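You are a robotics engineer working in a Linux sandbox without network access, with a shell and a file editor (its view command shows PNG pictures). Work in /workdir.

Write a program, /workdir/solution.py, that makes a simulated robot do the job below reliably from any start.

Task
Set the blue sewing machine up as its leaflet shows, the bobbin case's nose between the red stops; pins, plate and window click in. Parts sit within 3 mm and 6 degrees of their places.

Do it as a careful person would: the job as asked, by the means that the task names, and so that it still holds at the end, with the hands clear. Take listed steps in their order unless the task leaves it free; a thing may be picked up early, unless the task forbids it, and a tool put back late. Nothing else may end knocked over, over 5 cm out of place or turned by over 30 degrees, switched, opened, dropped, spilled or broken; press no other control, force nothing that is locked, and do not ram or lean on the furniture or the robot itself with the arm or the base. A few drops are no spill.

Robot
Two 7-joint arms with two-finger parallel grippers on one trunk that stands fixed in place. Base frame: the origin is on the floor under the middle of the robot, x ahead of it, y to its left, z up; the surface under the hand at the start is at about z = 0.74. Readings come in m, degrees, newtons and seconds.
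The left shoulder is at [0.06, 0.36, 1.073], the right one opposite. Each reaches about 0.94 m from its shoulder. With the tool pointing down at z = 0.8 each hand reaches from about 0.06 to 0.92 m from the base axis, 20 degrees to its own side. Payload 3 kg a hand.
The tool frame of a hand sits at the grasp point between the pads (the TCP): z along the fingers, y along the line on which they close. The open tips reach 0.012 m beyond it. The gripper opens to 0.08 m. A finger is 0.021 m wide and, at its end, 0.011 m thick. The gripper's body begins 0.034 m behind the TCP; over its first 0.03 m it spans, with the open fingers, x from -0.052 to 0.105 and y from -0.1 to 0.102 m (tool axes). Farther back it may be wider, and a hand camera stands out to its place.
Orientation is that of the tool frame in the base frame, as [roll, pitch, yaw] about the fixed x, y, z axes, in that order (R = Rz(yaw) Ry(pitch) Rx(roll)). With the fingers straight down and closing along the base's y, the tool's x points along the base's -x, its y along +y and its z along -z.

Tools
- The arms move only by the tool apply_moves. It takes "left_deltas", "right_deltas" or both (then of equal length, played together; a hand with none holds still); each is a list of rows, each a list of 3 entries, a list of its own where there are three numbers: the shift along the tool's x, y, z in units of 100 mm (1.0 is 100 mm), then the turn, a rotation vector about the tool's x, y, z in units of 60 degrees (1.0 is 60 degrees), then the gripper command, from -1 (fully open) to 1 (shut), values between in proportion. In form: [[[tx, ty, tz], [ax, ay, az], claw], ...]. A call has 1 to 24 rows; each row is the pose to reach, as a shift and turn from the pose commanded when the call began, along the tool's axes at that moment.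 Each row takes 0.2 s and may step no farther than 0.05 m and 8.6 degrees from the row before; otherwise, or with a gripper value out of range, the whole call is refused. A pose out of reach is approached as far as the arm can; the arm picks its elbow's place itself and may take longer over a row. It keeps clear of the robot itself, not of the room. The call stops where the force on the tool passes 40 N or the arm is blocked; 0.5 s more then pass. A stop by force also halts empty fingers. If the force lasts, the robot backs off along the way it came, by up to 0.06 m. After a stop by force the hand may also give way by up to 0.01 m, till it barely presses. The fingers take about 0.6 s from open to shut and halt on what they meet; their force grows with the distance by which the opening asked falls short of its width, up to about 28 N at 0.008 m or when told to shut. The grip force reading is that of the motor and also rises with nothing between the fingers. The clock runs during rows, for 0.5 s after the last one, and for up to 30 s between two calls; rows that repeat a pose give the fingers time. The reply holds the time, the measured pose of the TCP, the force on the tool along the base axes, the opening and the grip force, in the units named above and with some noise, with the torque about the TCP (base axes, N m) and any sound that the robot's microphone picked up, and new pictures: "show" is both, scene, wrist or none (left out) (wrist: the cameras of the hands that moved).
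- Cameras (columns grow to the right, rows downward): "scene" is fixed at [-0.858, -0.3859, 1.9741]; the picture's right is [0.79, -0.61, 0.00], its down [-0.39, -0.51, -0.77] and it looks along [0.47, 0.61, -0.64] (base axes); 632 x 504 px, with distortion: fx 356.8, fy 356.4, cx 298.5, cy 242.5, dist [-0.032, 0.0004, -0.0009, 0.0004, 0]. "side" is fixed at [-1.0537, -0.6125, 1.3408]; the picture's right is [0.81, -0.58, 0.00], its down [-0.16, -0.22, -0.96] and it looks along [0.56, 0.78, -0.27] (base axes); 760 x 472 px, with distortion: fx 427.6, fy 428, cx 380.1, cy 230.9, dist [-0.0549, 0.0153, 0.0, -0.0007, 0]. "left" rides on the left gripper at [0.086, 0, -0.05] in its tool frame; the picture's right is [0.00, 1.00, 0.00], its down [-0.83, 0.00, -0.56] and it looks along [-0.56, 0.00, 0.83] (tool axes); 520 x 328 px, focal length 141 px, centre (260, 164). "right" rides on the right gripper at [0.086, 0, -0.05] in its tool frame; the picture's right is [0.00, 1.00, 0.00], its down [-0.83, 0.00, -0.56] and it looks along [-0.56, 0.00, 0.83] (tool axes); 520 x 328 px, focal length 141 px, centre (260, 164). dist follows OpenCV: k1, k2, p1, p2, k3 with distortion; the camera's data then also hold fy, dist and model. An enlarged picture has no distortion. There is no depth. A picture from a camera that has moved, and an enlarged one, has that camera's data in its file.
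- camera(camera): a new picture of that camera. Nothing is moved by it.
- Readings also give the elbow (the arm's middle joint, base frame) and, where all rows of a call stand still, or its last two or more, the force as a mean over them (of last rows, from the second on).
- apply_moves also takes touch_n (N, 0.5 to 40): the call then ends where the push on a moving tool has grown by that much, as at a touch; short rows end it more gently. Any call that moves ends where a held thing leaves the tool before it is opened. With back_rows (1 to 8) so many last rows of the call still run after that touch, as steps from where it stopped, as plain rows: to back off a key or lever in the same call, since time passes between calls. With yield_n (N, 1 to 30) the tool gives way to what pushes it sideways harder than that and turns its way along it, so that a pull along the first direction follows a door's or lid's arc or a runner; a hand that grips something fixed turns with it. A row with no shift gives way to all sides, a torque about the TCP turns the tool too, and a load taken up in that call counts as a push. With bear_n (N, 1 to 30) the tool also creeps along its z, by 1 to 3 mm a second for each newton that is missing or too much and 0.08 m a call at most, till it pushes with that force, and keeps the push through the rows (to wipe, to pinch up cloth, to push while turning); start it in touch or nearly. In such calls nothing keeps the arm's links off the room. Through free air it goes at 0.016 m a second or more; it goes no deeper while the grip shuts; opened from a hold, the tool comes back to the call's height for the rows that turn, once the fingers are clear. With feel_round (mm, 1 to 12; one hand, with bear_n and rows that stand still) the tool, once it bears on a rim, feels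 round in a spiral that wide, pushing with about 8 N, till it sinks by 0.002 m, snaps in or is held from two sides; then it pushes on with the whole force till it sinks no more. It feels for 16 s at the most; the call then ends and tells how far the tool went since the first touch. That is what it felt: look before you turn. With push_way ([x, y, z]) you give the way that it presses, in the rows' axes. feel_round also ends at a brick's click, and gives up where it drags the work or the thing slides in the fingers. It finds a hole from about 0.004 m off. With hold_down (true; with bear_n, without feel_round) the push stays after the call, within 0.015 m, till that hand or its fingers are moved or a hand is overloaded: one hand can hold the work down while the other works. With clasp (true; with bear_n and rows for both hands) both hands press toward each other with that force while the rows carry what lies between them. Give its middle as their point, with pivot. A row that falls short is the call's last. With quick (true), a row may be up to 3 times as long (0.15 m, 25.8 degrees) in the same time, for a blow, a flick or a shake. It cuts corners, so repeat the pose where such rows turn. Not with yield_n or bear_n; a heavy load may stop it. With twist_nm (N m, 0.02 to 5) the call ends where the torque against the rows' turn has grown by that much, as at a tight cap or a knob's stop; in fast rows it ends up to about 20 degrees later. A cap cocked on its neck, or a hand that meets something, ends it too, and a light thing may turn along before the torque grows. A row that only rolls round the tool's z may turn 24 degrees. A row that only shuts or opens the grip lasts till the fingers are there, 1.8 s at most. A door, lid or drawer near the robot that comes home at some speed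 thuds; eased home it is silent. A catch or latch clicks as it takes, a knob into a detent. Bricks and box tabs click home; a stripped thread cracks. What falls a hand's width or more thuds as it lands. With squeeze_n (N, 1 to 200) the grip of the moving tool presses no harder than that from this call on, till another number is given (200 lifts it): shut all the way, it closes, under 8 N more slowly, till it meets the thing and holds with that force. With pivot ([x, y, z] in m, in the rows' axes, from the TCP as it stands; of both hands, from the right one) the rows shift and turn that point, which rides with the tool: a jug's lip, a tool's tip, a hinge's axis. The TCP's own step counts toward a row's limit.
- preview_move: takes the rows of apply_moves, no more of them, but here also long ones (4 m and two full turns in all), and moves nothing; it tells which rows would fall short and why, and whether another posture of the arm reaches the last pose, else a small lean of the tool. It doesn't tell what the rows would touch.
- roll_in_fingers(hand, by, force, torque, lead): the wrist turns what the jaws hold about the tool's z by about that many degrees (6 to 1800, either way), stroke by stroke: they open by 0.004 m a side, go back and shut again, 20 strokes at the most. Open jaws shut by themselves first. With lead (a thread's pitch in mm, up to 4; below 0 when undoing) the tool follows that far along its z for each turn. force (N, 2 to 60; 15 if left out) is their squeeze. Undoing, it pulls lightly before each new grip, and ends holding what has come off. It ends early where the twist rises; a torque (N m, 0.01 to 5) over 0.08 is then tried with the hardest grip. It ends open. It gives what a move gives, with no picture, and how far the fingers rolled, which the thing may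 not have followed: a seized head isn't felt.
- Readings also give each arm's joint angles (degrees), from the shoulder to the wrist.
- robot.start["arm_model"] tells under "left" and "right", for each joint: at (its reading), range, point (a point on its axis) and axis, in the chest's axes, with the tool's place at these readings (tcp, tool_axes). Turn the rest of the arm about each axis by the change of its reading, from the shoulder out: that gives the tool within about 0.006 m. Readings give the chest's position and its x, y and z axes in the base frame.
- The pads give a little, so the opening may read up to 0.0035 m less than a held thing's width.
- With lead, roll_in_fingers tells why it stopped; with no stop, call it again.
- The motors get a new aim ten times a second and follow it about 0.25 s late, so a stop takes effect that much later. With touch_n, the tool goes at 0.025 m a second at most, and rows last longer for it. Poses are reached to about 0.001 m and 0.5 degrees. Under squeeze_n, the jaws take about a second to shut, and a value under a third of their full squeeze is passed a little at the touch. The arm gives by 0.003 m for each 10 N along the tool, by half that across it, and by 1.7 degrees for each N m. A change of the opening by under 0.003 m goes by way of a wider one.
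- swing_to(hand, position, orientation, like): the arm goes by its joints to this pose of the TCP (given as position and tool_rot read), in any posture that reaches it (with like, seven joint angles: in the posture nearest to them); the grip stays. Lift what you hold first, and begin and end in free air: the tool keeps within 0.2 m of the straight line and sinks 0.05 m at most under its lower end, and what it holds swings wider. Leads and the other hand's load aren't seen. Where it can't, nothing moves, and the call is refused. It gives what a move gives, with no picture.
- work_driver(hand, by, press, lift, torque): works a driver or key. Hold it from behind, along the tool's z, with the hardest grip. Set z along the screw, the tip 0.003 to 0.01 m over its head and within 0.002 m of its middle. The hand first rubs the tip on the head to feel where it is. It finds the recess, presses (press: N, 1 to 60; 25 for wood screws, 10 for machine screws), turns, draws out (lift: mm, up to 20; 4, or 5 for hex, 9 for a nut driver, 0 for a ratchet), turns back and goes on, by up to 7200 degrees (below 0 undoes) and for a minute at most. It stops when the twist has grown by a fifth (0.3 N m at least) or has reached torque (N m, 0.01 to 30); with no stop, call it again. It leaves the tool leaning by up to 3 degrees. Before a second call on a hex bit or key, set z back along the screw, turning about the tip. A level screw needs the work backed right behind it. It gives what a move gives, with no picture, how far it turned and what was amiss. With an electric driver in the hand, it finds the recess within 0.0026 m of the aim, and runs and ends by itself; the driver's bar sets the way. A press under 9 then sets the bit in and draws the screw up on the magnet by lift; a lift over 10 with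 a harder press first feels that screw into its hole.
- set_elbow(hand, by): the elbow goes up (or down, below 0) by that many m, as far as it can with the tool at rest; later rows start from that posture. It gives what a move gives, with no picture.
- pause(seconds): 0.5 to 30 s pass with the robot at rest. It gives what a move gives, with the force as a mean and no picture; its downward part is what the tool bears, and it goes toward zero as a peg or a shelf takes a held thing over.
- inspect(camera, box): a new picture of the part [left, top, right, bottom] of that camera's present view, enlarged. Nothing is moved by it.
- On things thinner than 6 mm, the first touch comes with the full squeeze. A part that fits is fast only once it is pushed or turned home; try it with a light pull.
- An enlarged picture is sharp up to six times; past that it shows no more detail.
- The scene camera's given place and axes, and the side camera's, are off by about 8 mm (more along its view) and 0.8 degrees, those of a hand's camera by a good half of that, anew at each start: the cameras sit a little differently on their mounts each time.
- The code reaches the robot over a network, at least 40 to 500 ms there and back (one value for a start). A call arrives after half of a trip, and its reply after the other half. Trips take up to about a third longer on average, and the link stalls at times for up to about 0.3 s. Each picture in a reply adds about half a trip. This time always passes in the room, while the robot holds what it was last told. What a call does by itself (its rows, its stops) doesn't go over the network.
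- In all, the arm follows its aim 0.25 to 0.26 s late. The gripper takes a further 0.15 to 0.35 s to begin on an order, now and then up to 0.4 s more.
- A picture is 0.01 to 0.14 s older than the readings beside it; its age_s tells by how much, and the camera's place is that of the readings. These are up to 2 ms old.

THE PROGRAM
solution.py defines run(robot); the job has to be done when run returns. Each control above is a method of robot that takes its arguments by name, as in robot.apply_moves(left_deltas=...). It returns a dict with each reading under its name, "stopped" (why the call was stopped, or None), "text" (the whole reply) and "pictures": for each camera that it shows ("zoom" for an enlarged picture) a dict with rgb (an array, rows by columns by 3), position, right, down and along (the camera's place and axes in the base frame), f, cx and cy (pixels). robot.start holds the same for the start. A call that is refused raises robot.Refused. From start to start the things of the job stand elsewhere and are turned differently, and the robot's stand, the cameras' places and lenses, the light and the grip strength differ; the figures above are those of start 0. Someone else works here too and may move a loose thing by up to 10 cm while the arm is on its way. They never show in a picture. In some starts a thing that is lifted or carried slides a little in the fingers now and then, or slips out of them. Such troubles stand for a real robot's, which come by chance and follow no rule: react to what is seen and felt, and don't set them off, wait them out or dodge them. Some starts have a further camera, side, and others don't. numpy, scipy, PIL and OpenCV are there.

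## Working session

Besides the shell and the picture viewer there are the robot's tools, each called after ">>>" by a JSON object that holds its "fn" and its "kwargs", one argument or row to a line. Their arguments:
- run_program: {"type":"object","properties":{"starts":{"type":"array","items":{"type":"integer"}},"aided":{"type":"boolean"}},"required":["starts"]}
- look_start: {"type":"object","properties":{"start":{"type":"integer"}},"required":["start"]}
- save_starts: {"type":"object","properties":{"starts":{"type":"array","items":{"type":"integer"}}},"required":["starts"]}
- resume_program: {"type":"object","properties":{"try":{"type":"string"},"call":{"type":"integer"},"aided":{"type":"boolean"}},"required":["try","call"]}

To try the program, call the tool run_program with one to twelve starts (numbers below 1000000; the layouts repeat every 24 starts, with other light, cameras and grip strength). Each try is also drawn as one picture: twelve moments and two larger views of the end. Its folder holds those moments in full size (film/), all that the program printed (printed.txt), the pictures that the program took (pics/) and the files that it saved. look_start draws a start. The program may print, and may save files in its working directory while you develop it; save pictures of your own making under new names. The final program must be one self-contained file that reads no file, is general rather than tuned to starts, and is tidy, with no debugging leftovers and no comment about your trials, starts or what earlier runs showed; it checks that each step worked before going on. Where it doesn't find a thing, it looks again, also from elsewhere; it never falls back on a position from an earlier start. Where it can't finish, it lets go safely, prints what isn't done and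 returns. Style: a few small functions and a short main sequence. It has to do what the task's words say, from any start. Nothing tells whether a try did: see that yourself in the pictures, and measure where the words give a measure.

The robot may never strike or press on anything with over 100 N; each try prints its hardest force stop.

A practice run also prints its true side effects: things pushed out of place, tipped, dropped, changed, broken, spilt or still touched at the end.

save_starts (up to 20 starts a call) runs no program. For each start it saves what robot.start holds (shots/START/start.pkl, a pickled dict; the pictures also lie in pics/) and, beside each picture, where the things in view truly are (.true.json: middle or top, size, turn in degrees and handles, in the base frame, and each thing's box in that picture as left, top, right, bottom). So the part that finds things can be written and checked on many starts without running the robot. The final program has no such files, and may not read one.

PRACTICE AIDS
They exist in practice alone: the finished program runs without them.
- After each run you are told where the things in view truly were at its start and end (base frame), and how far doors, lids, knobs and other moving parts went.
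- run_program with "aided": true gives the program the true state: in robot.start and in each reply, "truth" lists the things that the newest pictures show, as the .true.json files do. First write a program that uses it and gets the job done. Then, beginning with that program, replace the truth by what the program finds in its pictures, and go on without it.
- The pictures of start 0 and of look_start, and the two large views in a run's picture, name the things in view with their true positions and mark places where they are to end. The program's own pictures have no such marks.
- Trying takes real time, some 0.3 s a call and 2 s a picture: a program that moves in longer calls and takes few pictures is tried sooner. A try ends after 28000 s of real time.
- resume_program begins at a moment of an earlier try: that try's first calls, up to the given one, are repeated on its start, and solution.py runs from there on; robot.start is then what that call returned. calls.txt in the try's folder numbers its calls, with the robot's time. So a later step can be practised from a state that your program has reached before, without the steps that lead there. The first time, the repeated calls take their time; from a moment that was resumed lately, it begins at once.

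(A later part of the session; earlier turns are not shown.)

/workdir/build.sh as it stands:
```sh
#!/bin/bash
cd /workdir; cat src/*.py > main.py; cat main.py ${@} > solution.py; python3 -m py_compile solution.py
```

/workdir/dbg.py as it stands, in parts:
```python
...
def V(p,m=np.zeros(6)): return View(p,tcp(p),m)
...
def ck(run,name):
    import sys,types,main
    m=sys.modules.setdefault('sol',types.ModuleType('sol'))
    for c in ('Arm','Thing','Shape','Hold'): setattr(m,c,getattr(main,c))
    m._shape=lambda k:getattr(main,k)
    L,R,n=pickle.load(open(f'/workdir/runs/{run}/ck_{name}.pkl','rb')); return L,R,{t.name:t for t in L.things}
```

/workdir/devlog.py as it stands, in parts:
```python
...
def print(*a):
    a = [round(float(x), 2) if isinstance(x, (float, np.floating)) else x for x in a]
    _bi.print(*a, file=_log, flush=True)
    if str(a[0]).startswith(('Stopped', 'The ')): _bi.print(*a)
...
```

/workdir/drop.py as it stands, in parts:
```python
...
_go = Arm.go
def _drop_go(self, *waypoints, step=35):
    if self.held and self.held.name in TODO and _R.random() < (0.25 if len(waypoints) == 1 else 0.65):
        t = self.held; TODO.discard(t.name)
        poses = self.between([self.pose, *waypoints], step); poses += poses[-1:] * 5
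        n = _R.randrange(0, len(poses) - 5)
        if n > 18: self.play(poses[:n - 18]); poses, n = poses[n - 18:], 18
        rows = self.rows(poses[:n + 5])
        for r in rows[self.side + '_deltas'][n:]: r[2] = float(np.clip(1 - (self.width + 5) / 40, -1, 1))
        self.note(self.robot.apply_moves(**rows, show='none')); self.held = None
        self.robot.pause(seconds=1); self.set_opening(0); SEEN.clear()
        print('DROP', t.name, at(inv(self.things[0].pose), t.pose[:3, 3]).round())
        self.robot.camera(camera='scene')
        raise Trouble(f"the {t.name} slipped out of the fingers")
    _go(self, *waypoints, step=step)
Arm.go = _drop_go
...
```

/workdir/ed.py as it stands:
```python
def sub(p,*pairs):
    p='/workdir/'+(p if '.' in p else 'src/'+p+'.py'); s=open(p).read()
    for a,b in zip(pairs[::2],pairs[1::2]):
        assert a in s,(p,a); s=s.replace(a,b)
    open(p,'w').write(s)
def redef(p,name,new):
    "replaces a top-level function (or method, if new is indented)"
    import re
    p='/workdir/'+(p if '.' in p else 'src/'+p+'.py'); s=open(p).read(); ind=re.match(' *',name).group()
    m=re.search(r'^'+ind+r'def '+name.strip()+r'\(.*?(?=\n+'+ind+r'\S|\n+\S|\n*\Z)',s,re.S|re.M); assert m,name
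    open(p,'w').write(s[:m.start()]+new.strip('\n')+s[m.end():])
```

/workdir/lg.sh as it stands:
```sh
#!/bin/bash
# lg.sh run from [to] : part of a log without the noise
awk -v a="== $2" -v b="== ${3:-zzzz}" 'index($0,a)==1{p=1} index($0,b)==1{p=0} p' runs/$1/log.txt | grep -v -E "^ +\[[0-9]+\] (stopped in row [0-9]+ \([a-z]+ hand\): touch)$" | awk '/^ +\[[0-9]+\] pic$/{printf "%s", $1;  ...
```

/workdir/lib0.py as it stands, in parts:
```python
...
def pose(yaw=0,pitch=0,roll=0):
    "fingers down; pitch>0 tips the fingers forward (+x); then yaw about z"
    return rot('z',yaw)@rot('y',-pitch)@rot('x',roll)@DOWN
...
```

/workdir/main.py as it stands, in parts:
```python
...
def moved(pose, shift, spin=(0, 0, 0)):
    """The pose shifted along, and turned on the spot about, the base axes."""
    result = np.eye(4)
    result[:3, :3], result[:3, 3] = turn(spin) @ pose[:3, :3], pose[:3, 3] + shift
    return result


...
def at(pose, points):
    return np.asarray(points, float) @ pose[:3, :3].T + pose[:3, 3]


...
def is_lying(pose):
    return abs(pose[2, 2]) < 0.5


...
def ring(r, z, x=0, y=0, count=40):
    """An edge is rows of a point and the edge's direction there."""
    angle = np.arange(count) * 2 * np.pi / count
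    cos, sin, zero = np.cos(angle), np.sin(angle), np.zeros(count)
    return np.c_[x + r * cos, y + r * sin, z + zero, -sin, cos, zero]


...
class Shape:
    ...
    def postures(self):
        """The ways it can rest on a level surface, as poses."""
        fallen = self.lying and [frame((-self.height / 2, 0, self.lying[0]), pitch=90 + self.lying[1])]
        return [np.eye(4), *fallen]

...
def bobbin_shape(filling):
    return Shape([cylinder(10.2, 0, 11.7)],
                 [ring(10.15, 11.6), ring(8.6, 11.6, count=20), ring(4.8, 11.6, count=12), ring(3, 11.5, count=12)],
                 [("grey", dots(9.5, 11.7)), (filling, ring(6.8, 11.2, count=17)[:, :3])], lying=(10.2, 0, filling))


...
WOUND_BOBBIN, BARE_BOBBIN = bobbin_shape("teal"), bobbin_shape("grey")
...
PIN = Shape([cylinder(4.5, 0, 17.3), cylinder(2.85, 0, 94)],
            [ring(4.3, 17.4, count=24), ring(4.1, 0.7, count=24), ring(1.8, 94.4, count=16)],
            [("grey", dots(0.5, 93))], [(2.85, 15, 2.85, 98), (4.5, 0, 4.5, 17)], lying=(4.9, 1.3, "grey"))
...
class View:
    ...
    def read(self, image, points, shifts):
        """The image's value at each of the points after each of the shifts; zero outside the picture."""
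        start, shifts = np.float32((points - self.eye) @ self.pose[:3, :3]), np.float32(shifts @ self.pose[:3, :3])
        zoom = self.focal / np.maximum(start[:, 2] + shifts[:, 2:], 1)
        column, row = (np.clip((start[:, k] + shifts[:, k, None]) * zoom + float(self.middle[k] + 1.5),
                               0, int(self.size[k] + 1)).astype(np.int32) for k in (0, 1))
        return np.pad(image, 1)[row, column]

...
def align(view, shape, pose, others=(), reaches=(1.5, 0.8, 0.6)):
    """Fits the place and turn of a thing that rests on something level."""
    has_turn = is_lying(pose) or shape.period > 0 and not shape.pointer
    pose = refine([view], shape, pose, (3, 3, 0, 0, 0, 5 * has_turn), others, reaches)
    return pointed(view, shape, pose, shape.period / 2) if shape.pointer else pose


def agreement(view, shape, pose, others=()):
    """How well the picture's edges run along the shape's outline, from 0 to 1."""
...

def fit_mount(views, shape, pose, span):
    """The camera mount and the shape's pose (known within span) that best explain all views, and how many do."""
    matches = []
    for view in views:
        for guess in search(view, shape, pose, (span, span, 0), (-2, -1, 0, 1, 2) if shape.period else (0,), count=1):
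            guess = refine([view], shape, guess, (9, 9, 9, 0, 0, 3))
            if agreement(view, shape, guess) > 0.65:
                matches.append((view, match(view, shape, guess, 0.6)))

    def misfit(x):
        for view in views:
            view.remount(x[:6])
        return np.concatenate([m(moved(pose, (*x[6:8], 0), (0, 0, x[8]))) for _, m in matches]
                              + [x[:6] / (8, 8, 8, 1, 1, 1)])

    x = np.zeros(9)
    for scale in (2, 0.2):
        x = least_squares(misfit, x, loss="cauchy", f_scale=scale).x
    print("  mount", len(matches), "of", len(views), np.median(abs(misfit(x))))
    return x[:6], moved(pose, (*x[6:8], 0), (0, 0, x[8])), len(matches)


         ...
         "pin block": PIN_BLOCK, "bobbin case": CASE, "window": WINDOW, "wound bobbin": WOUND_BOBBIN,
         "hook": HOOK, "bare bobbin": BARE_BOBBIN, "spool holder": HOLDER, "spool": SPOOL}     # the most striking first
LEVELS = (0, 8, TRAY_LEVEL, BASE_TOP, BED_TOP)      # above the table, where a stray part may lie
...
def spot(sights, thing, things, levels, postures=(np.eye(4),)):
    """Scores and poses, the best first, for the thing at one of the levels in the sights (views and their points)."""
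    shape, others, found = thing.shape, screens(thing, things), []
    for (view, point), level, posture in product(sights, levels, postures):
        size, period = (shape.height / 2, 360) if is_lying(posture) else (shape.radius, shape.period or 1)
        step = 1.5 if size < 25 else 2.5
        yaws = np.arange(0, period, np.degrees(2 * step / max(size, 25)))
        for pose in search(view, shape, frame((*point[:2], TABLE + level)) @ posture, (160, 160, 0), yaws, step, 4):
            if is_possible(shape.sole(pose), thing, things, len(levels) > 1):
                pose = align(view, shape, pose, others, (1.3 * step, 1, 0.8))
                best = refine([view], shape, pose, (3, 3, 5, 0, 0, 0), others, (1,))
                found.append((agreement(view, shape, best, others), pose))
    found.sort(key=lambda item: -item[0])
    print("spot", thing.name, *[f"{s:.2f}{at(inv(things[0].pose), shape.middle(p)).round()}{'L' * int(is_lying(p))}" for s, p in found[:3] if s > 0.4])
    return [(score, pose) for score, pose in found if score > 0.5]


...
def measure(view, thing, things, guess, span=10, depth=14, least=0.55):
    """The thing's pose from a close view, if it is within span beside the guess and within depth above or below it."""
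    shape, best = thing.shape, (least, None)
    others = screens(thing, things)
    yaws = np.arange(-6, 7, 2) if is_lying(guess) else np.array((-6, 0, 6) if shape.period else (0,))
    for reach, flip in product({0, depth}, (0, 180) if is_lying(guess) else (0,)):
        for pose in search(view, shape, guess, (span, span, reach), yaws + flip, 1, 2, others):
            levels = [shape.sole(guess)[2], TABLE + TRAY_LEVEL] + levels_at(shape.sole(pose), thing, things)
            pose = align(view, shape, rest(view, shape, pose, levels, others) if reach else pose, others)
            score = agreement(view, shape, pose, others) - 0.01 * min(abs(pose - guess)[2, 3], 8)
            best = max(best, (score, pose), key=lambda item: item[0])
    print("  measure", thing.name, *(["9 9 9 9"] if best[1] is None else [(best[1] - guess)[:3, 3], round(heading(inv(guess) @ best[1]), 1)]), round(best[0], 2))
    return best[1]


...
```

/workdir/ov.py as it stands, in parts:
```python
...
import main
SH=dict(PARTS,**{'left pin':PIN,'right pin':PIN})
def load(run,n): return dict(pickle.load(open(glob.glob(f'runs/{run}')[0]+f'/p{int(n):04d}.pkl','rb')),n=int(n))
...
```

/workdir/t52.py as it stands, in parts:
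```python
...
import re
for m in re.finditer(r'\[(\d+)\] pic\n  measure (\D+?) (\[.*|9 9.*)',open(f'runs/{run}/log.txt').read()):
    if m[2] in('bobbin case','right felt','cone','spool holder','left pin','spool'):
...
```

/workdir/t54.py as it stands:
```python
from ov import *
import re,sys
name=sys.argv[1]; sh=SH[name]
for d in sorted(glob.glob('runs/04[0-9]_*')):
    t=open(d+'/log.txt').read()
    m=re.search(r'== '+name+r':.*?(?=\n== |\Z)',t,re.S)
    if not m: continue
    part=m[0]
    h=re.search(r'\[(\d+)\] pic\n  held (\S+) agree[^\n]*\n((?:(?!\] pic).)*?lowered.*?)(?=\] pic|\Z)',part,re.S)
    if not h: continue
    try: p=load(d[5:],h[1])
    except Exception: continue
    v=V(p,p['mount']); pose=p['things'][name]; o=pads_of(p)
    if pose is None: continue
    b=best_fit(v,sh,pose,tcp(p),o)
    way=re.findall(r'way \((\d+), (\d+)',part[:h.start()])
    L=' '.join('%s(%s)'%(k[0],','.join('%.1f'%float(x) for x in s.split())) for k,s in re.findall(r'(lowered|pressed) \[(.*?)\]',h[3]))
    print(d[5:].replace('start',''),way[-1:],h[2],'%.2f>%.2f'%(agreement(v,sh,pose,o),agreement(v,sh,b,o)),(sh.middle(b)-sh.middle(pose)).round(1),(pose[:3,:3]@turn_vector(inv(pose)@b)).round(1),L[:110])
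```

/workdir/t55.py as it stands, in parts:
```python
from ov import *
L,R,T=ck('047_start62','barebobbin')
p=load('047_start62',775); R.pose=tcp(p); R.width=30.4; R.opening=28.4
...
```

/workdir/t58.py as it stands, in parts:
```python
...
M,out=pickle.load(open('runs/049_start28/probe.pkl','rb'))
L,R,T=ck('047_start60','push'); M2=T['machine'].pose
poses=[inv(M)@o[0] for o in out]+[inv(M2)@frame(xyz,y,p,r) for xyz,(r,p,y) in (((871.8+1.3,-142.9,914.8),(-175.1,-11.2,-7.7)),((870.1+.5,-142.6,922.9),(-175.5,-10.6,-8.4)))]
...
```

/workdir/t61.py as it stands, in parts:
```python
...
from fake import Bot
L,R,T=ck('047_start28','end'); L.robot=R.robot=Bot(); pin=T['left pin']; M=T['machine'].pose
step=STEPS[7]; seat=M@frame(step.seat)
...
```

```bash
cd /workdir && python3 - <<'EOF'
from ed import *
sub('c_vision','''def fit_mount(''','''def rating(view, shape, pose, others):
    """The agreement, less a part of what a long straight edge would give a lying thing just as well."""
    along = pose[:3, 2] * shape.height if shape.height > 20 else np.cross(pose[:3, 2], (0, 0, 2 * shape.radius))
    beyond = [agreement(view, shape, moved(pose, way), others) for way in (along, -along) if is_lying(pose)]
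    return agreement(view, shape, pose, others) - 0.6 * max([0, *beyond])


def fit_mount(''')
sub('e_find','found.append((agreement(view, shape, best, others), pose))','found.append((rating(view, shape, best, others), pose))','score = agreement(view, shape, pose, others) - 0.01','score = rating(view, shape, pose, others) - 0.01')
sub('drop.py','def _drop_go(self, *waypoints, step=35):','def _drop_go(self, *waypoints, step=35, **kw):','_go(self, *waypoints, step=step)','_go(self, *waypoints, step=step, **kw)')
EOF
./build.sh; cat > t62.py <<'EOF'
from ov import *
import re
def things_of(run,p):
    L,R,T=ck(run,'end')
    for n,P in p['things'].items():
        if n in T: T[n].pose=P
    return L.things,T
main.print=lambda *a:print(*a,end=' | ')
p=load('047_start66',484); th,T=things_of('047_start66',p); M=T['machine'].pose
spot([(V(p,p['mount']),at(M,(-54,574,0)))],T['bare bobbin'],th,LEVELS,BARE_BOBBIN.postures); print()
for n,pt in ((537,(-41,300,0)),(580,(-117,248,0))):
    p=load('047_start28',n); th,T=things_of('047_start28',p); M=T['machine'].pose
    r=spot([(V(p,p['mount']),at(M,pt))],T['left pin'],th,LEVELS,PIN.postures[1:])
    p=load('047_start28',n+3); measure(V(p,p['mount']),T['left pin'],th,r[0][1]); print()
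import copy
for run in ('047_start66','047_start62','047_start28','047_start60'):
  for m in re.finditer(r'\[(\d+)\] pic\n  measure (\w+ bobbin) (\[.*|9 9.*)',open(f'runs/{run}/log.txt').read()):
    p=load(run,m[1]); P=p['things'][m[2]]
    if P is None or is_lying(P): continue
    sh=SH[m[2]]; s2=replace(sh,edges=sh.edges+[ring(10.15,.3)]); v=V(p,p['mount'])
    a=align(v,sh,P); b=align(v,s2,P); print(m[2],round(agreement(v,sh,a),2),round(agreement(v,s2,b),2),(a-b)[:2,3])
EOF
python3 t62.py
```

```text
spot bare bobbin 0.62[-54. 574.   6.] | 
spot left pin 0.61[-41. 366.   4.]L |   measure left pin [-58.1  -75.51   0.  ] 0.0 0.79 | 
spot left pin 0.73[-117.  248.    4.]L 0.59[-98. 121.  22.]L |   measure left pin [ 0.98 -0.04  0.  ] -0.0 0.77 | 
wound bobbin 0.86 0.84 [-0.02  0.  ]
bare bobbin 0.89 0.89 [-0.15 -0.07]
wound bobbin 0.85 0.87 [-0.06 -0.  ]
bare bobbin 0.84 0.83 [-0.14 -0.04]
bare bobbin 0.82 0.83 [-0.13 -0.06]
bare bobbin 0.8 0.83 [-0.14 -0.05]
bare bobbin 0.84 0.83 [-0.13 -0.05]
bare bobbin 0.8 0.84 [-0.07 -0.03]
wound bobbin 0.88 0.89 [-0.01  0.01]
wound bobbin 0.37 0.88 [ 1.14 -1.39]
```

```bash
cd /workdir && python3 - <<'EOF'
from ed import *
sub('b_shapes','''[ring(10.15, 11.6), ring(8.6, 11.6, count=20), ring(4.8, 11.6, count=12), ring(3, 11.5, count=12)],''','''[ring(10.15, 11.6), ring(10.15, 0.3), ring(8.6, 11.6, count=20), ring(4.8, 11.6, count=12),
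                  ring(3, 11.5, count=12)],''')
EOF
./build.sh; python3 t54.py "wound bobbin" | cut -c1-150; python3 ov.py $(for r in 047_28 047_60 047_62 047_66 046_54 046_62 045_54 040_38; do n=$(./lg.sh ${r/_/_start} "wound bobbin" plate | grep -o -E "\[[0-9]+\]  held" | tail -1 | tr -dc 0-9); echo $r:$n; done)
```

```text
040_32 [('270', '27')] 18.2 0.30>0.30 [0. 0. 0.] [ 0. -0. -0.] l(0.3,-0.9,7.8) l(-9.8,2.2,4.3) p(0.1,-0.9,1.9) p(0.1,0.1,0.1)
040_33 [('255', '27')] 19.1 0.15>0.80 [11.4  1.2 -1.8] [0. 7. 0.] l(0.0,-0.1,6.9) p(0.8,-0.9,4.5) p(1.3,-0.1,4.0) p(0.6,-0.1,3.2)
040_35 [('0', '27')] 19.3 0.34>0.34 [0. 0. 0.] [ 0.  0. -0.] l(0.6,-0.2,4.8) p(0.4,-0.0,0.0)
040_37 [('225', '27')] 17.9 0.34>0.34 [0. 0. 0.] [0. 0. 0.] l(0.3,0.8,4.4) p(-0.2,-0.2,0.0)
040_38 [('0', '27')] 18.8 0.34>0.34 [0. 0. 0.] [-0. -0. -0.] l(2.0,-0.9,8.0) l(-1.7,-0.0,3.8) l(-0.6,-0.4,4.9) p(0.2,-0.8,0.1)
040_47 [('0', '27')] 18.3 0.36>0.36 [0. 0. 0.] [-0.  0. -0.] l(-0.5,0.2,8.3) l(3.1,0.9,4.1) l(0.2,0.3,3.8) p(-0.5,-0.9,-0.2)
044_21 [('0', '27')] 18.7 0.30>0.30 [0. 0. 0.] [0. 0. 0.] l(0.1,0.1,3.7) p(0.7,-0.5,-2.9) p(-0.0,-0.8,-3.2) p(-0.3,-0.3,-3.0)
045_54 [('15', '27')] 17.4 -0.06>0.53 [ 9.5  0.4 -7.3] [ 0. -2. -0.] l(0.5,0.7,5.2) p(1.7,-0.1,-0.1)
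045_62 [('0', '27')] 19.3 0.27>0.64 [-3.3  1.3 -1. ] [-0.1  8.5  0. ] l(0.2,0.1,4.8) p(1.1,-0.2,-0.5)
046_54 [('0', '27')] 18.3 0.25>0.57 [-1.4 -0.3 -1.9] [-0.   9.2 -0. ] l(-1.0,-0.2,7.9) l(3.8,1.1,3.8) l(-0.6,0.3,4.2) p(-0.1,-0.1,0.1)
046_62 [('0', '27')] 19.3 0.38>0.38 [0. 0. 0.] [-0.  0. -0.] l(0.2,-1.0,5.5) l(-0.1,0.2,6.3) p(-0.2,0.1,-0.4)
047_28 [('15', '27')] 19.1 0.39>0.39 [0. 0. 0.] [-0.  0.  0.] l(-0.1,0.1,7.9) l(4.3,0.7,4.4) l(0.1,0.0,5.4) p(0.3,-0.3,0.0)
047_60 [('0', '27')] 18.8 0.32>0.32 [0. 0. 0.] [-0.  0.  0.] l(0.1,-0.2,8.2) l(-2.5,-1.3,4.2) l(0.5,0.2,4.2) p(0.6,-1.4,-0.1)
047_62 [('0', '27')] 19.1 0.31>0.31 [0. 0. 0.] [-0. -0. -0.] l(-0.4,0.5,7.9) l(2.0,1.8,4.4) l(-0.6,-1.0,4.4) p(-0.7,-0.1,0.0)
047_66 [('60', '27')] 18.4 0.32>0.74 [12.3 -0.8 -3.8] [ 0.  11.8 -0.1] l(0.3,-0.2,3.7) p(0.5,0.1,-0.1)
```

View /workdir/v/a.png

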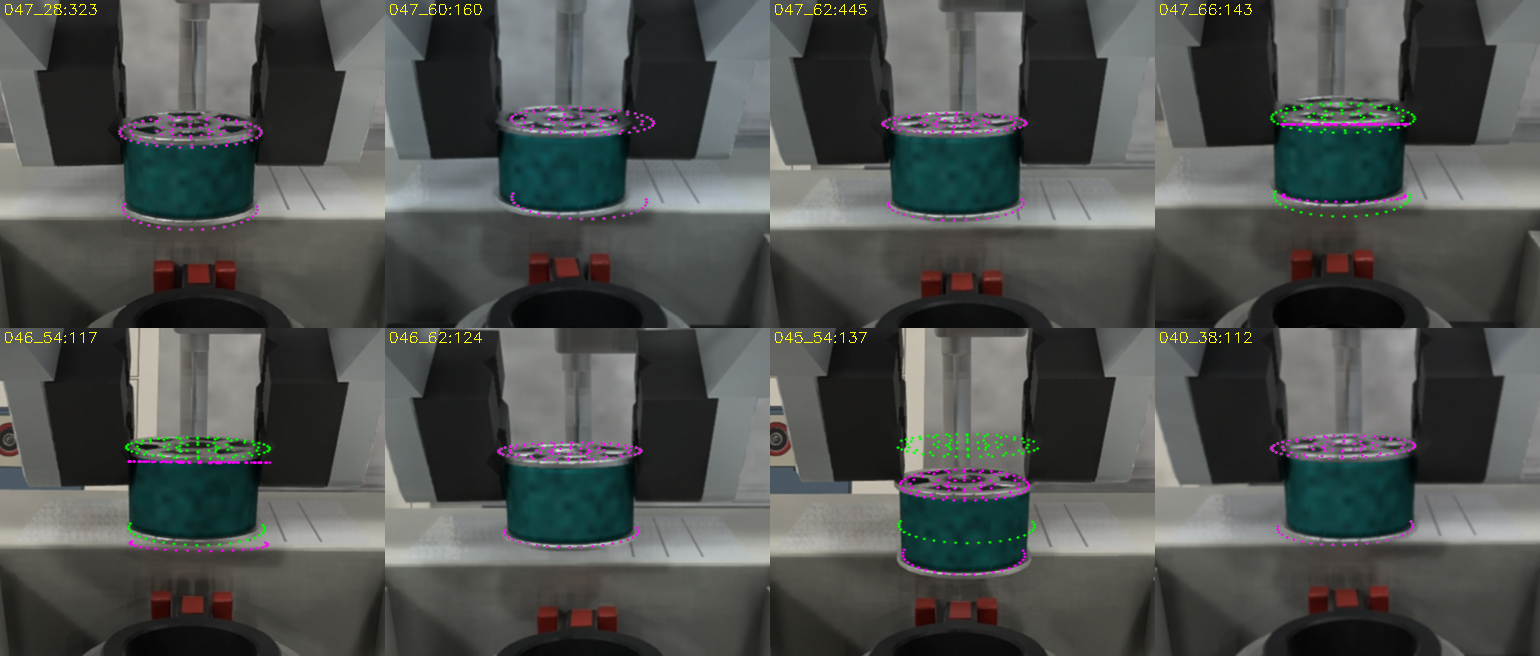

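```bash
cd /workdir && ./build.sh devlog.py d1.py
```

```text
(no output)
```

>>> {"fn": "run_program", "kwargs": {
  "starts": [84,64,25,41,45,71]
}}

```text
start 84: the program ran to its end; ended at 267 s after 160 calls; force stops 0; side effects: none; picture: runs/050_start84/film.png
truly, at the start (base frame, m): rotary hook middle [0.615, 0.059, 0.746], turned 81.0 degrees; bobbin case middle [0.76, 0.032, 0.746], turned -90.0 degrees; wound bobbin middle [0.645, 0.207, 0.746], turned -124.0 degrees; bare bobbin middle [0.622, 0.288, 0.746], turned -91.0 degrees; flat-bed attachment middle [0.854, 0.296, 0.766], turned 108.0 degrees; spool felt middle [0.745, 0.184, 0.755], turned -91.0 degrees; spool felt middle [0.744, 0.114, 0.755], turned -91.0 degrees; sewing cone middle [0.637, 0.406, 0.788], turned 50.0 degrees; thread spool middle [0.857, -0.095, 0.768], turned 92.0 degrees; spool holder middle [0.58, 0.147, 0.746], turned 147.0 degrees; hook plate middle [0.746, 0.319, 0.755], turned -91.0 degrees; bobbin window middle [0.745, 0.239, 0.758], turned -91.0 degrees; spool pin middle [0.862, 0.144, 0.793], turned -101.0 degrees; spool pin middle [0.852, 0.09, 0.793], turned -101.0 degrees; blue sewing machine stitch dial middle [0.715, -0.312, 0.875], turned to 0.0 degrees (shut 0.0, open 240.0); blue sewing machine middle [0.708, -0.2, 0.869], turned -90.0 degrees
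truly, at the end (base frame, m): rotary hook middle [0.69, -0.095, 0.793], turned 81.0 degrees; bobbin case middle [0.76, 0.032, 0.746], turned -90.0 degrees; wound bobbin middle [0.645, 0.207, 0.746], turned -124.0 degrees; bare bobbin middle [0.622, 0.288, 0.746], turned -91.0 degrees; flat-bed attachment middle [0.854, 0.296, 0.766], turned 108.0 degrees; spool felt middle [0.745, 0.184, 0.755], turned -91.0 degrees; spool felt middle [0.744, 0.114, 0.755], turned -91.0 degrees; sewing cone middle [0.637, 0.406, 0.788], turned 50.0 degrees; thread spool middle [0.857, -0.095, 0.768], turned 92.0 degrees; spool holder middle [0.58, 0.147, 0.746], turned 147.0 degrees; hook plate middle [0.746, 0.319, 0.755], turned -91.0 degrees; bobbin window middle [0.745, 0.239, 0.758], turned -91.0 degrees; spool pin middle [0.862, 0.144, 0.793], turned -101.0 degrees; spool pin middle [0.852, 0.09, 0.793], turned -101.0 degrees; blue sewing machine handwheel middle [0.758, -0.374, 0.925], turned to -0.0 degrees (shut 0.0, open 360.0); blue sewing machine stitch dial middle [0.715, -0.312, 0.875], turned to 0.0 degrees (shut 0.0, open 240.0)
truly, parts that move: blue sewing machine stitch dial turns from 0 (shut) to 240 (open) degrees: 0 at the start, 0 to 0 on the way, 0 at the end; blue sewing machine handwheel turns from 0 (shut) to 360 (open) degrees: 0 at the start, 0 to 0 on the way, -0 at the end
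Stopped: the bobbin case could not be fitted. Not fitted: bobbin case, wound bobbin, plate, window, attachment, right pin, left pin, left felt, right felt, spool, cone, bare bobbin, spool holder.

start 64: the program ran to its end; ended at 346 s after 175 calls; force stops 0; side effects: none; picture: runs/050_start64/film.png
truly, at the start (base frame, m): rotary hook middle [0.51, 0.028, 0.746], turned -134.0 degrees; bobbin case middle [0.58, 0.054, 0.746], turned -51.0 degrees; wound bobbin middle [0.522, 0.096, 0.746], turned 66.0 degrees; bare bobbin middle [0.568, 0.273, 0.746], turned -128.0 degrees; flat-bed attachment middle [0.802, 0.201, 0.766], turned -89.0 degrees; spool felt middle [0.696, 0.148, 0.755], turned -90.0 degrees; spool felt middle [0.695, 0.078, 0.755], turned -90.0 degrees; sewing cone middle [0.597, -0.035, 0.788], turned 21.0 degrees; thread spool middle [0.819, -0.09, 0.768], turned -120.0 degrees; spool holder middle [0.617, 0.181, 0.746], turned -40.0 degrees; hook plate middle [0.696, 0.283, 0.755], turned -90.0 degrees; bobbin window middle [0.696, 0.203, 0.758], turned -90.0 degrees; spool pin middle [0.792, 0.04, 0.793], turned -92.0 degrees; spool pin middle [0.791, -0.015, 0.793], turned -92.0 degrees; blue sewing machine middle [0.658, -0.25, 0.869], turned -90.0 degrees; blue sewing machine stitch dial middle [0.665, -0.362, 0.875], turned to 0.0 degrees (shut 0.0, open 240.0)
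truly, at the end (base frame, m): rotary hook middle [0.64, -0.145, 0.793], turned -136.0 degrees; bobbin case middle [0.58, 0.054, 0.746], turned -51.0 degrees; wound bobbin middle [0.522, 0.096, 0.746], turned 66.0 degrees; bare bobbin middle [0.568, 0.273, 0.746], turned -128.0 degrees; flat-bed attachment middle [0.802, 0.201, 0.766], turned -89.0 degrees; spool felt middle [0.696, 0.148, 0.755], turned -90.0 degrees; spool felt middle [0.695, 0.078, 0.755], turned -90.0 degrees; sewing cone middle [0.596, -0.034, 0.788], turned 20.0 degrees; thread spool middle [0.819, -0.09, 0.768], turned -120.0 degrees; spool holder middle [0.617, 0.181, 0.746], turned -40.0 degrees; hook plate middle [0.696, 0.283, 0.755], turned -90.0 degrees; bobbin window middle [0.696, 0.203, 0.758], turned -90.0 degrees; spool pin middle [0.792, 0.04, 0.793], turned -92.0 degrees; spool pin middle [0.791, -0.015, 0.793], turned -92.0 degrees; blue sewing machine handwheel middle [0.708, -0.424, 0.925], turned to -0.0 degrees (shut 0.0, open 360.0); blue sewing machine stitch dial middle [0.665, -0.362, 0.875], turned to 0.0 degrees (shut 0.0, open 240.0)
truly, parts that move: blue sewing machine stitch dial turns from 0 (shut) to 240 (open) degrees: 0 at the start, 0 to 0 on the way, 0 at the end; blue sewing machine handwheel turns from 0 (shut) to 360 (open) degrees: 0 at the start, 0 to 0 on the way, -0 at the end
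Stopped: the hook could not be fitted. Not fitted: hook, bobbin case, wound bobbin, plate, window, attachment, right pin, left pin, left felt, right felt, spool, cone, bare bobbin, spool holder.

start 25: the program ran to its end; ended at 353 s after 221 calls; force stops 0; side effects: none; picture: runs/050_start25/film.png
truly, at the start (base frame, m): rotary hook middle [0.535, -0.05, 0.746], turned -23.0 degrees; bobbin case middle [0.6, 0.031, 0.746], turned -67.0 degrees; wound bobbin middle [0.553, 0.161, 0.746], turned -88.0 degrees; bare bobbin middle [0.573, 0.209, 0.746], turned -14.0 degrees; flat-bed attachment middle [0.787, 0.21, 0.766], turned -87.0 degrees; spool felt middle [0.693, 0.119, 0.755], turned -91.0 degrees; spool felt middle [0.692, 0.049, 0.755], turned -91.0 degrees; sewing cone middle [0.554, 0.288, 0.788], turned 160.0 degrees; thread spool middle [0.831, -0.129, 0.768], turned 31.0 degrees; spool holder middle [0.52, 0.104, 0.746], turned 60.0 degrees; hook plate middle [0.696, 0.254, 0.755], turned -91.0 degrees; bobbin window middle [0.694, 0.174, 0.758], turned -91.0 degrees; spool pin middle [0.772, 0.046, 0.793], turned -87.0 degrees; spool pin middle [0.775, -0.009, 0.793], turned -87.0 degrees; small parts board middle [0.694, 0.164, 0.746], turned -91.0 degrees; blue sewing machine stitch dial middle [0.665, -0.412, 0.875], turned to 0.0 degrees (shut 0.0, open 240.0)
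truly, at the end (base frame, m): rotary hook middle [0.64, -0.196, 0.793], turned -23.0 degrees; bobbin case middle [0.645, -0.196, 0.797], turned -87.0 degrees; wound bobbin middle [0.639, -0.196, 0.8], turned -116.0 degrees; bare bobbin middle [0.573, 0.209, 0.746], turned -14.0 degrees; flat-bed attachment middle [0.787, 0.21, 0.766], turned -87.0 degrees; spool felt middle [0.693, 0.119, 0.755], turned -91.0 degrees; spool felt middle [0.692, 0.049, 0.755], turned -91.0 degrees; sewing cone middle [0.554, 0.288, 0.788], turned 160.0 degrees; thread spool middle [0.831, -0.129, 0.768], turned 31.0 degrees; spool holder middle [0.52, 0.104, 0.746], turned 60.0 degrees; hook plate middle [0.64, -0.195, 0.811], turned -90.0 degrees; bobbin window middle [0.694, 0.174, 0.758], turned -91.0 degrees; spool pin middle [0.772, 0.046, 0.793], turned -87.0 degrees; spool pin middle [0.775, -0.009, 0.793], turned -87.0 degrees; blue sewing machine handwheel middle [0.708, -0.474, 0.925], turned to 0.0 degrees (shut 0.0, open 360.0); blue sewing machine stitch dial middle [0.665, -0.412, 0.875], turned to 0.0 degrees (shut 0.0, open 240.0)
truly, parts that move: blue sewing machine stitch dial turns from 0 (shut) to 240 (open) degrees: 0 at the start, 0 to 0 on the way, 0 at the end; blue sewing machine handwheel turns from 0 (shut) to 360 (open) degrees: 0 at the start, 0 to 0 on the way, 0 at the end
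Stopped: the plate could not be fitted. Not fitted: plate, window, attachment, right pin, left pin, left felt, right felt, spool, cone, bare bobbin, spool holder.

start 41: the program ran to its end; ended at 344 s after 200 calls; force stops 0; side effects: none; picture: runs/050_start41/film.png
truly, at the start (base frame, m): rotary hook middle [0.614, 0.229, 0.746], turned 5.0 degrees; bobbin case middle [0.667, -0.046, 0.746], turned 177.0 degrees; wound bobbin middle [0.626, 0.028, 0.746], turned 180.0 degrees; bare bobbin middle [0.582, 0.1, 0.746], turned -61.0 degrees; flat-bed attachment middle [0.821, 0.215, 0.766], turned -71.0 degrees; spool felt middle [0.705, 0.114, 0.755], turned -95.0 degrees; spool felt middle [0.699, 0.044, 0.755], turned -95.0 degrees; sewing cone middle [0.596, 0.311, 0.788], turned 68.0 degrees; thread spool middle [0.807, -0.13, 0.768], turned 154.0 degrees; spool holder middle [0.576, 0.0, 0.746], turned -43.0 degrees; hook plate middle [0.717, 0.249, 0.755], turned -95.0 degrees; bobbin window middle [0.71, 0.169, 0.758], turned -95.0 degrees; spool pin middle [0.795, 0.03, 0.793], turned -90.0 degrees; spool pin middle [0.795, -0.025, 0.793], turned -90.0 degrees; blue sewing machine stitch dial middle [0.665, -0.412, 0.875], turned to 0.0 degrees (shut 0.0, open 240.0); blue sewing machine middle [0.658, -0.3, 0.869], turned -90.0 degrees
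truly, at the end (base frame, m): rotary hook middle [0.64, -0.195, 0.793], turned -44.0 degrees; bobbin case middle [0.645, -0.195, 0.797], turned -90.0 degrees; wound bobbin middle [0.64, -0.195, 0.8], turned 180.0 degrees; bare bobbin middle [0.582, 0.1, 0.746], turned -61.0 degrees; flat-bed attachment middle [0.821, 0.215, 0.766], turned -71.0 degrees; spool felt middle [0.705, 0.114, 0.755], turned -95.0 degrees; spool felt middle [0.699, 0.044, 0.755], turned -95.0 degrees; sewing cone middle [0.596, 0.311, 0.788], turned 68.0 degrees; thread spool middle [0.807, -0.13, 0.768], turned 154.0 degrees; spool holder middle [0.576, 0.0, 0.746], turned -43.0 degrees; hook plate middle [0.64, -0.195, 0.811], turned -89.0 degrees; bobbin window middle [0.71, 0.169, 0.758], turned -95.0 degrees; spool pin middle [0.795, 0.03, 0.793], turned -90.0 degrees; spool pin middle [0.795, -0.025, 0.793], turned -90.0 degrees; blue sewing machine handwheel middle [0.708, -0.474, 0.925], turned to 0.0 degrees (shut 0.0, open 360.0); blue sewing machine stitch dial middle [0.665, -0.412, 0.875], turned to 0.0 degrees (shut 0.0, open 240.0)
truly, parts that move: blue sewing machine stitch dial turns from 0 (shut) to 240 (open) degrees: 0 at the start, 0 to 0 on the way, 0 at the end; blue sewing machine handwheel turns from 0 (shut) to 360 (open) degrees: 0 at the start, 0 to 0 on the way, 0 at the end
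Stopped: the plate could not be fitted. Not fitted: plate, window, attachment, right pin, left pin, left felt, right felt, spool, cone, bare bobbin, spool holder.

start 45: the program ran to its end; ended at 400 s after 241 calls; force stops 0; side effects: none; picture: runs/050_start45/film.png
truly, at the start (base frame, m): rotary hook middle [0.593, 0.292, 0.746], turned -119.0 degrees; bobbin case middle [0.581, 0.004, 0.746], turned -73.0 degrees; wound bobbin middle [0.55, 0.12, 0.746], turned -57.0 degrees; bare bobbin middle [0.596, 0.222, 0.746], turned 150.0 degrees; flat-bed attachment middle [0.787, 0.179, 0.766], turned -87.0 degrees; spool felt middle [0.684, 0.103, 0.755], turned -94.0 degrees; spool felt middle [0.68, 0.033, 0.755], turned -94.0 degrees; sewing cone middle [0.574, -0.073, 0.788], turned -121.0 degrees; thread spool middle [0.795, 0.051, 0.768], turned -42.0 degrees; spool holder middle [0.602, 0.067, 0.746], turned 73.0 degrees; hook plate middle [0.692, 0.237, 0.755], turned -94.0 degrees; bobbin window middle [0.687, 0.158, 0.758], turned -94.0 degrees; spool pin middle [0.808, -0.072, 0.793], turned -68.0 degrees; spool pin middle [0.829, -0.123, 0.793], turned -68.0 degrees; blue sewing machine middle [0.658, -0.3, 0.869], turned -90.0 degrees; blue sewing machine stitch dial middle [0.665, -0.412, 0.875], turned to 0.0 degrees (shut 0.0, open 240.0)
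truly, at the end (base frame, m): rotary hook middle [0.64, -0.194, 0.793], turned -179.0 degrees; bobbin case middle [0.646, -0.194, 0.797], turned -91.0 degrees; wound bobbin middle [0.64, -0.193, 0.8], turned -68.0 degrees; bare bobbin middle [0.596, 0.222, 0.746], turned 150.0 degrees; flat-bed attachment middle [0.787, 0.179, 0.766], turned -87.0 degrees; spool felt middle [0.684, 0.103, 0.755], turned -94.0 degrees; spool felt middle [0.68, 0.033, 0.755], turned -94.0 degrees; sewing cone middle [0.574, -0.073, 0.788], turned -121.0 degrees; thread spool middle [0.795, 0.051, 0.768], turned -42.0 degrees; spool holder middle [0.602, 0.067, 0.746], turned 73.0 degrees; hook plate middle [0.64, -0.195, 0.811], turned -90.0 degrees; bobbin window middle [0.687, 0.158, 0.758], turned -94.0 degrees; spool pin middle [0.808, -0.072, 0.793], turned -68.0 degrees; spool pin middle [0.829, -0.123, 0.793], turned -68.0 degrees; blue sewing machine handwheel middle [0.708, -0.473, 0.925], turned to -0.0 degrees (shut 0.0, open 360.0); blue sewing machine stitch dial middle [0.665, -0.412, 0.875], turned to 0.0 degrees (shut 0.0, open 240.0)
truly, parts that move: blue sewing machine stitch dial turns from 0 (shut) to 240 (open) degrees: 0 at the start, 0 to 0 on the way, 0 at the end; blue sewing machine handwheel turns from 0 (shut) to 360 (open) degrees: 0 at the start, 0 to 0 on the way, -0 at the end
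Stopped: the plate could not be fitted. Not fitted: plate, window, attachment, right pin, left pin, left felt, right felt, spool, cone, bare bobbin, spool holder.

start 71: the program ran to its end; ended at 401 s after 200 calls; force stops 0; side effects: none; picture: runs/050_start71/film.png
truly, at the start (base frame, m): rotary hook middle [0.627, 0.26, 0.746], turned 48.0 degrees; bobbin case middle [0.63, 0.019, 0.746], turned -77.0 degrees; wound bobbin middle [0.612, 0.194, 0.746], turned -73.0 degrees; bare bobbin middle [0.661, 0.197, 0.746], turned -102.0 degrees; flat-bed attachment middle [0.904, 0.323, 0.766], turned -115.0 degrees; spool felt middle [0.783, 0.211, 0.755], turned -83.0 degrees; spool felt middle [0.791, 0.141, 0.755], turned -83.0 degrees; sewing cone middle [0.612, 0.408, 0.788], turned 168.0 degrees; thread spool middle [0.662, 0.149, 0.768], turned 79.0 degrees; spool holder middle [0.718, 0.022, 0.746], turned -125.0 degrees; hook plate middle [0.766, 0.345, 0.755], turned -83.0 degrees; bobbin window middle [0.776, 0.266, 0.758], turned -83.0 degrees; spool pin middle [0.905, 0.123, 0.793], turned -118.0 degrees; spool pin middle [0.88, 0.074, 0.793], turned -118.0 degrees; blue sewing machine stitch dial middle [0.765, -0.312, 0.875], turned to 0.0 degrees (shut 0.0, open 240.0); blue sewing machine middle [0.758, -0.2, 0.869], turned -90.0 degrees
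truly, at the end (base frame, m): rotary hook middle [0.74, -0.096, 0.793], turned 171.0 degrees; bobbin case middle [0.746, -0.096, 0.797], turned -86.0 degrees; wound bobbin middle [0.74, -0.097, 0.8], turned -73.0 degrees; bare bobbin middle [0.661, 0.197, 0.746], turned -102.0 degrees; flat-bed attachment middle [0.904, 0.323, 0.766], turned -115.0 degrees; spool felt middle [0.783, 0.211, 0.755], turned -83.0 degrees; spool felt middle [0.791, 0.141, 0.755], turned -83.0 degrees; sewing cone middle [0.612, 0.408, 0.788], turned 168.0 degrees; thread spool middle [0.662, 0.149, 0.768], turned 79.0 degrees; spool holder middle [0.718, 0.022, 0.746], turned -125.0 degrees; hook plate middle [0.74, -0.095, 0.811], turned -90.0 degrees; bobbin window middle [0.776, 0.266, 0.758], turned -83.0 degrees; spool pin middle [0.905, 0.123, 0.793], turned -118.0 degrees; spool pin middle [0.88, 0.074, 0.793], turned -118.0 degrees; blue sewing machine handwheel middle [0.808, -0.374, 0.925], turned to 0.0 degrees (shut 0.0, open 360.0); blue sewing machine stitch dial middle [0.765, -0.312, 0.875], turned to 0.0 degrees (shut 0.0, open 240.0)
truly, parts that move: blue sewing machine stitch dial turns from 0 (shut) to 240 (open) degrees: 0 at the start, 0 to 0 on the way, 0 at the end; blue sewing machine handwheel turns from 0 (shut) to 360 (open) degrees: 0 at the start, 0 to 0 on the way, 0 at the end
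Stopped: the plate could not be fitted. Not fitted: plate, window, attachment, right pin, left pin, left felt, right felt, spool, cone, bare bobbin, spool holder.
```

```bash
cd /workdir; ./sm.sh 050 | cut -c1-300; W=200 ./lg.sh 050_start84 "bobbin case" | head -14;  W=200 ./lg.sh 050_start64 "hook" | head -22
```

```text
-- 050_start25
hook       91 m(0.2,-0.4,0;0;0.88) h(0.3>0.4;0.8,-0.3,0.2) L(-2.2,-0.1,10.1) L(1,-0.3,11.2) P(0.2) 
bbin case 118 m(0.8,-0.5,0;1.5;0.91) h(0.5>0.5;0,0,0) L(0.1,0.6,4.2) P(0) m(-1.2,-1,0;2;0.71) 
nd bobbin 148 m(-0,0.1,0;0;0.86) h(0.4>0.4;0,0,0) L(0.3,-0.4,5.1) P(0) 
plate     170 m(-0.7,-0.1,0;0;0.96) h(0.2>0.2;0,0,0) L(-0.8,-0.1,4.5) !!the left hand has no clear way to [ 644. -195.  850.]. m(0.7,0.6,0;0.1;0.93) !!neither hand can get at the plate. m(0.9,0.6,0;0.2;0.91) !!the left hand has no clear way to [ 645. -194.  850.]. m(0.8,0.5,0;0.2;0.93) !!neither han
end       221 
-- 050_start41
hook       63 m(-0.2,0.3,0;-0;0.88) h(0.1>0.5;1.8,0.3,1.2) L(-2.6,-0.8,8.7) L(-1.6,-0.5,9.3) P(0) 
bbin case  91 m(0.7,0.3,0;-1;0.87) h(0.2>0.2;0,0,0) L(1,-0.8,5.7) L(-2.1,0.2,1.7) L(0,-0.2,2.1) P(0) m(-0.3,-0.1,0;-0.5;0.72) 
nd bobbin 124 m(0.4,0.3,0;0;0.85) h(0.3>0.3;0,0,0) L(-0.4,-0.2,4.6) P(0.1) 
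plate     149 m(0.3,-0,0;0;0.97) h(0>0;0,0,0) L(0.2,0.1,5) !!the left hand has no clear way to [ 644. -195.  850.]. m(1.1,0.4,0;0.7;0.83) !!neither hand can get at the plate. m(1.3,0.2,0;0.8;0.8) !!the left hand has no clear way to [ 645. -195.  850.]. m(1.2,0.7,0;0.7;0.83) !!neither hand can get at
end       200 
-- 050_start45
hook       60 m(-0.2,0.5,0;0;0.92) !!the fingers missed the hook. s6.] 0.60[-125. 542. 6.] m(0.6,0.3,0;0;0.89) m(-0.6,-0.2,0;-0;0.92) h(0.3>0.5;0.5,0.1,0.3) L(-3.7,0.9,8.2) P(0) 
bbin case 105 m(0.3,-0.2,0;1.5;0.85) h(0.7>0.7;0,0,0) PUT m(-0.2,0.1,0;-0.5;0.96) h(0.5>0.5;0,0,0) L(1.4,0.4,12.6) L(-5.2,0.1,3.5) L(-1,0,4.1) P(1.5) P(-0.3) m(-0.7,1.3,0;-0.5;0.69) 
nd bobbin 157 m(0.4,0.9,0;0;0.85) h(0.3>0.3;0,0,0) L(0.6,1.2,8) L(4.3,-0.4,5.1) L(0.7,0.6,6) P(2) P(-0.5) 
plate     190 m(-0,0.9,0;-0.1;0.97) h(0.6>0.6;0,0,0) L(-0.1,0.4,4.7) !!the left hand has no clear way to [ 644. -195.  850.]. m(0.5,-0.1,0;-0.2;0.8) !!neither hand can get at the plate. m(0.1,-0.2,0;-0.2;0.84) !!the left hand has no clear way to [ 644. -195.  850.]. m(0.2,-0.1,0;-0.1;0.82) !!neither
end       241 
-- 050_start64
hook       64 m(-0.1,-0.4,0;0;0.85) h(0.2>0.5;-0.2,0.1,0.7) L(-2.8,0.1,10.6) L(0,0.1,12.1) P(5.8) P(5.5) P(5.9) P(6.2) !!the hook is not home. m(-0.5,-0.4,0;0;0.81) !!neither hand can get at the hook. m(-0.1,-0.1,0;0;0.81) P(5.6) P(5.7) P(5.5) P(6.4) !!the hook is not home. m(-0.6,-0.6,0;0;0.84) !!n
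end       175 
-- 050_start71
hook       54 m(-0.7,1.1,0;-0;0.84) h(0.1>0.4;0.9,-0.7,1) L(-1.9,0.1,9.8) L(-1.7,-1,10.9) P(0) 
bbin case  82 m(-0,-0.3,0;0;0.95) h(0.3>0.3;0,0,0) L(0.4,0.4,2.6) P(-0.1) m(0.3,-0.2,0;1;0.71) 
nd bobbin 112 m(-0.7,-0,0;0;0.83) h(0.2>0.2;0,0,0) L(0.4,-0.7,7.7) L(-5.3,1.8,3.9) P(1.8) P(1.3) P(1.6) P(0.1) 
plate     152 m(-0.5,-0.9,0;-0.2;0.96) h(0.3>0.3;0,0,0) L(0.4,-0.7,4.4) !!the left hand has no clear way to [744. -95. 850.]. m(1.5,1.6,0;0.6;0.95) !!neither hand can get at the plate. m(1,1,0;-0.4;0.96) !!the left hand has no clear way to [745. -95. 850.]. m(1.2,1.2,0;-0.1;0.95) !!neither hand can 
end       200 
-- 050_start84
hook       54 m(-0.1,-0.3,0;0;0.9) h(0.3>0.5;0.3,0,-0.3) L(-2.3,0.9,10) L(-0.3,-0.1,10.8) P(-0.1) 
bbin case  79 m(-0.9,-0,0;0.5;0.91) !!the fingers met something above the bobbin case. s0.91[ 47. 233. 6.] m(-0.3,-0.6,0;0;0.94) m(-0.3,0.5,0;0.5;0.88) !!the left hand was stopped: stopped in row 4 (left hand): the s0.88[ 47. 233. 6.] m(-0.8,-0.2,0;-0.5;0.93) m(-0,-0.2,0;0.5;0.9) !!the left hand was
end       160 
== bobbin case: call 79, clock 113, cpu 20
  left way (45, -15, (0, 0, 0)) 4.6 (45, -15, (0, 0, 0)) 2.1
[83]  measure bobbin case [-0.94 -0.01  0.  ] 0.5 0.91
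Trying again: the fingers met something above the bobbin case.
[92]spot bobbin case 0.91[ 47. 233.   6.]
[95]  measure bobbin case [-0.29 -0.56  0.  ] 0.0 0.94
  left way (45, -15, (0, 0, 0)) 4.4 (45, -15, (0, 0, 0)) 2.1
[98]  measure bobbin case [-0.26  0.5   0.  ] 0.5 0.88
Trying again: the left hand was stopped: stopped in row 4 (left hand): the force on the tool changed by as much as was asked; the commanded pose now lies on the row's line, as far along as the tool go
[107]spot bobbin case 0.88[ 47. 233.   6.]
[110]  measure bobbin case [-0.76 -0.21  0.  ] -0.5 0.93
  left way (45, -15, (0, 0, 0)) 4.4 (45, -15, (0, 0, 0)) 2.1
[113]  measure bobbin case [-0.02 -0.23  0.  ] 0.5 0.9
Trying again: the left hand was stopped: stopped in row 4 (left hand): the force on the tool changed by as much as was asked; the commanded pose now lies on the row's line, as far along as the tool go
== hook: call 64, clock 64, cpu 17
  left way (0, 27, (0, 0, 0)) 12.0 (0, 27, (0, 0, 0)) 12
[67]  measure hook [-0.08 -0.39  0.  ] 0.0 0.85
  width 40.1
[77]  held 40.1 agree 0.18 0.46 shift 0 [-0.21  0.13  0.69] [-0.    0.62  0.  ]
  lowered [-2.76  0.1  10.58]
  lowered [ 0.04  0.1  12.08]
  pressed [ 0.33 -0.    5.84] 0 [ 0.03  0.03 -0.01]
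  pressed [-0.47 -0.6   5.54] 0 [ 0.02  0.05 -0.01]
  pressed [ 0.43 -0.8   5.94] 0 [0.04 0.   0.02]
  pressed [-0.07  0.5   6.24] 0 [0.07 0.04 0.01]
Trying again: the hook is not home.
[111]  measure hook [-0.45 -0.36  0.  ] 0.0 0.81
Trying again: neither hand can get at the hook.
[116]  measure hook [-0.11 -0.12  0.  ] 0.0 0.81
  pressed [0.23 0.1  5.64] 0 [ 0.01  0.05 -0.01]
  pressed [ 0.63 -0.7   5.74] 0 [ 0.06 -0.05  0.02]
  pressed [ 0.13 -0.    5.54] 0 [0.09 0.06 0.03]
  pressed [-0.47  0.1   6.44] 0 [0.05 0.09 0.01]
Trying again: the hook is not home.
[142]  measure hook [-0.59 -0.55  0.  ] 0.0 0.84
Trying again: neither hand can get at the hook.
```

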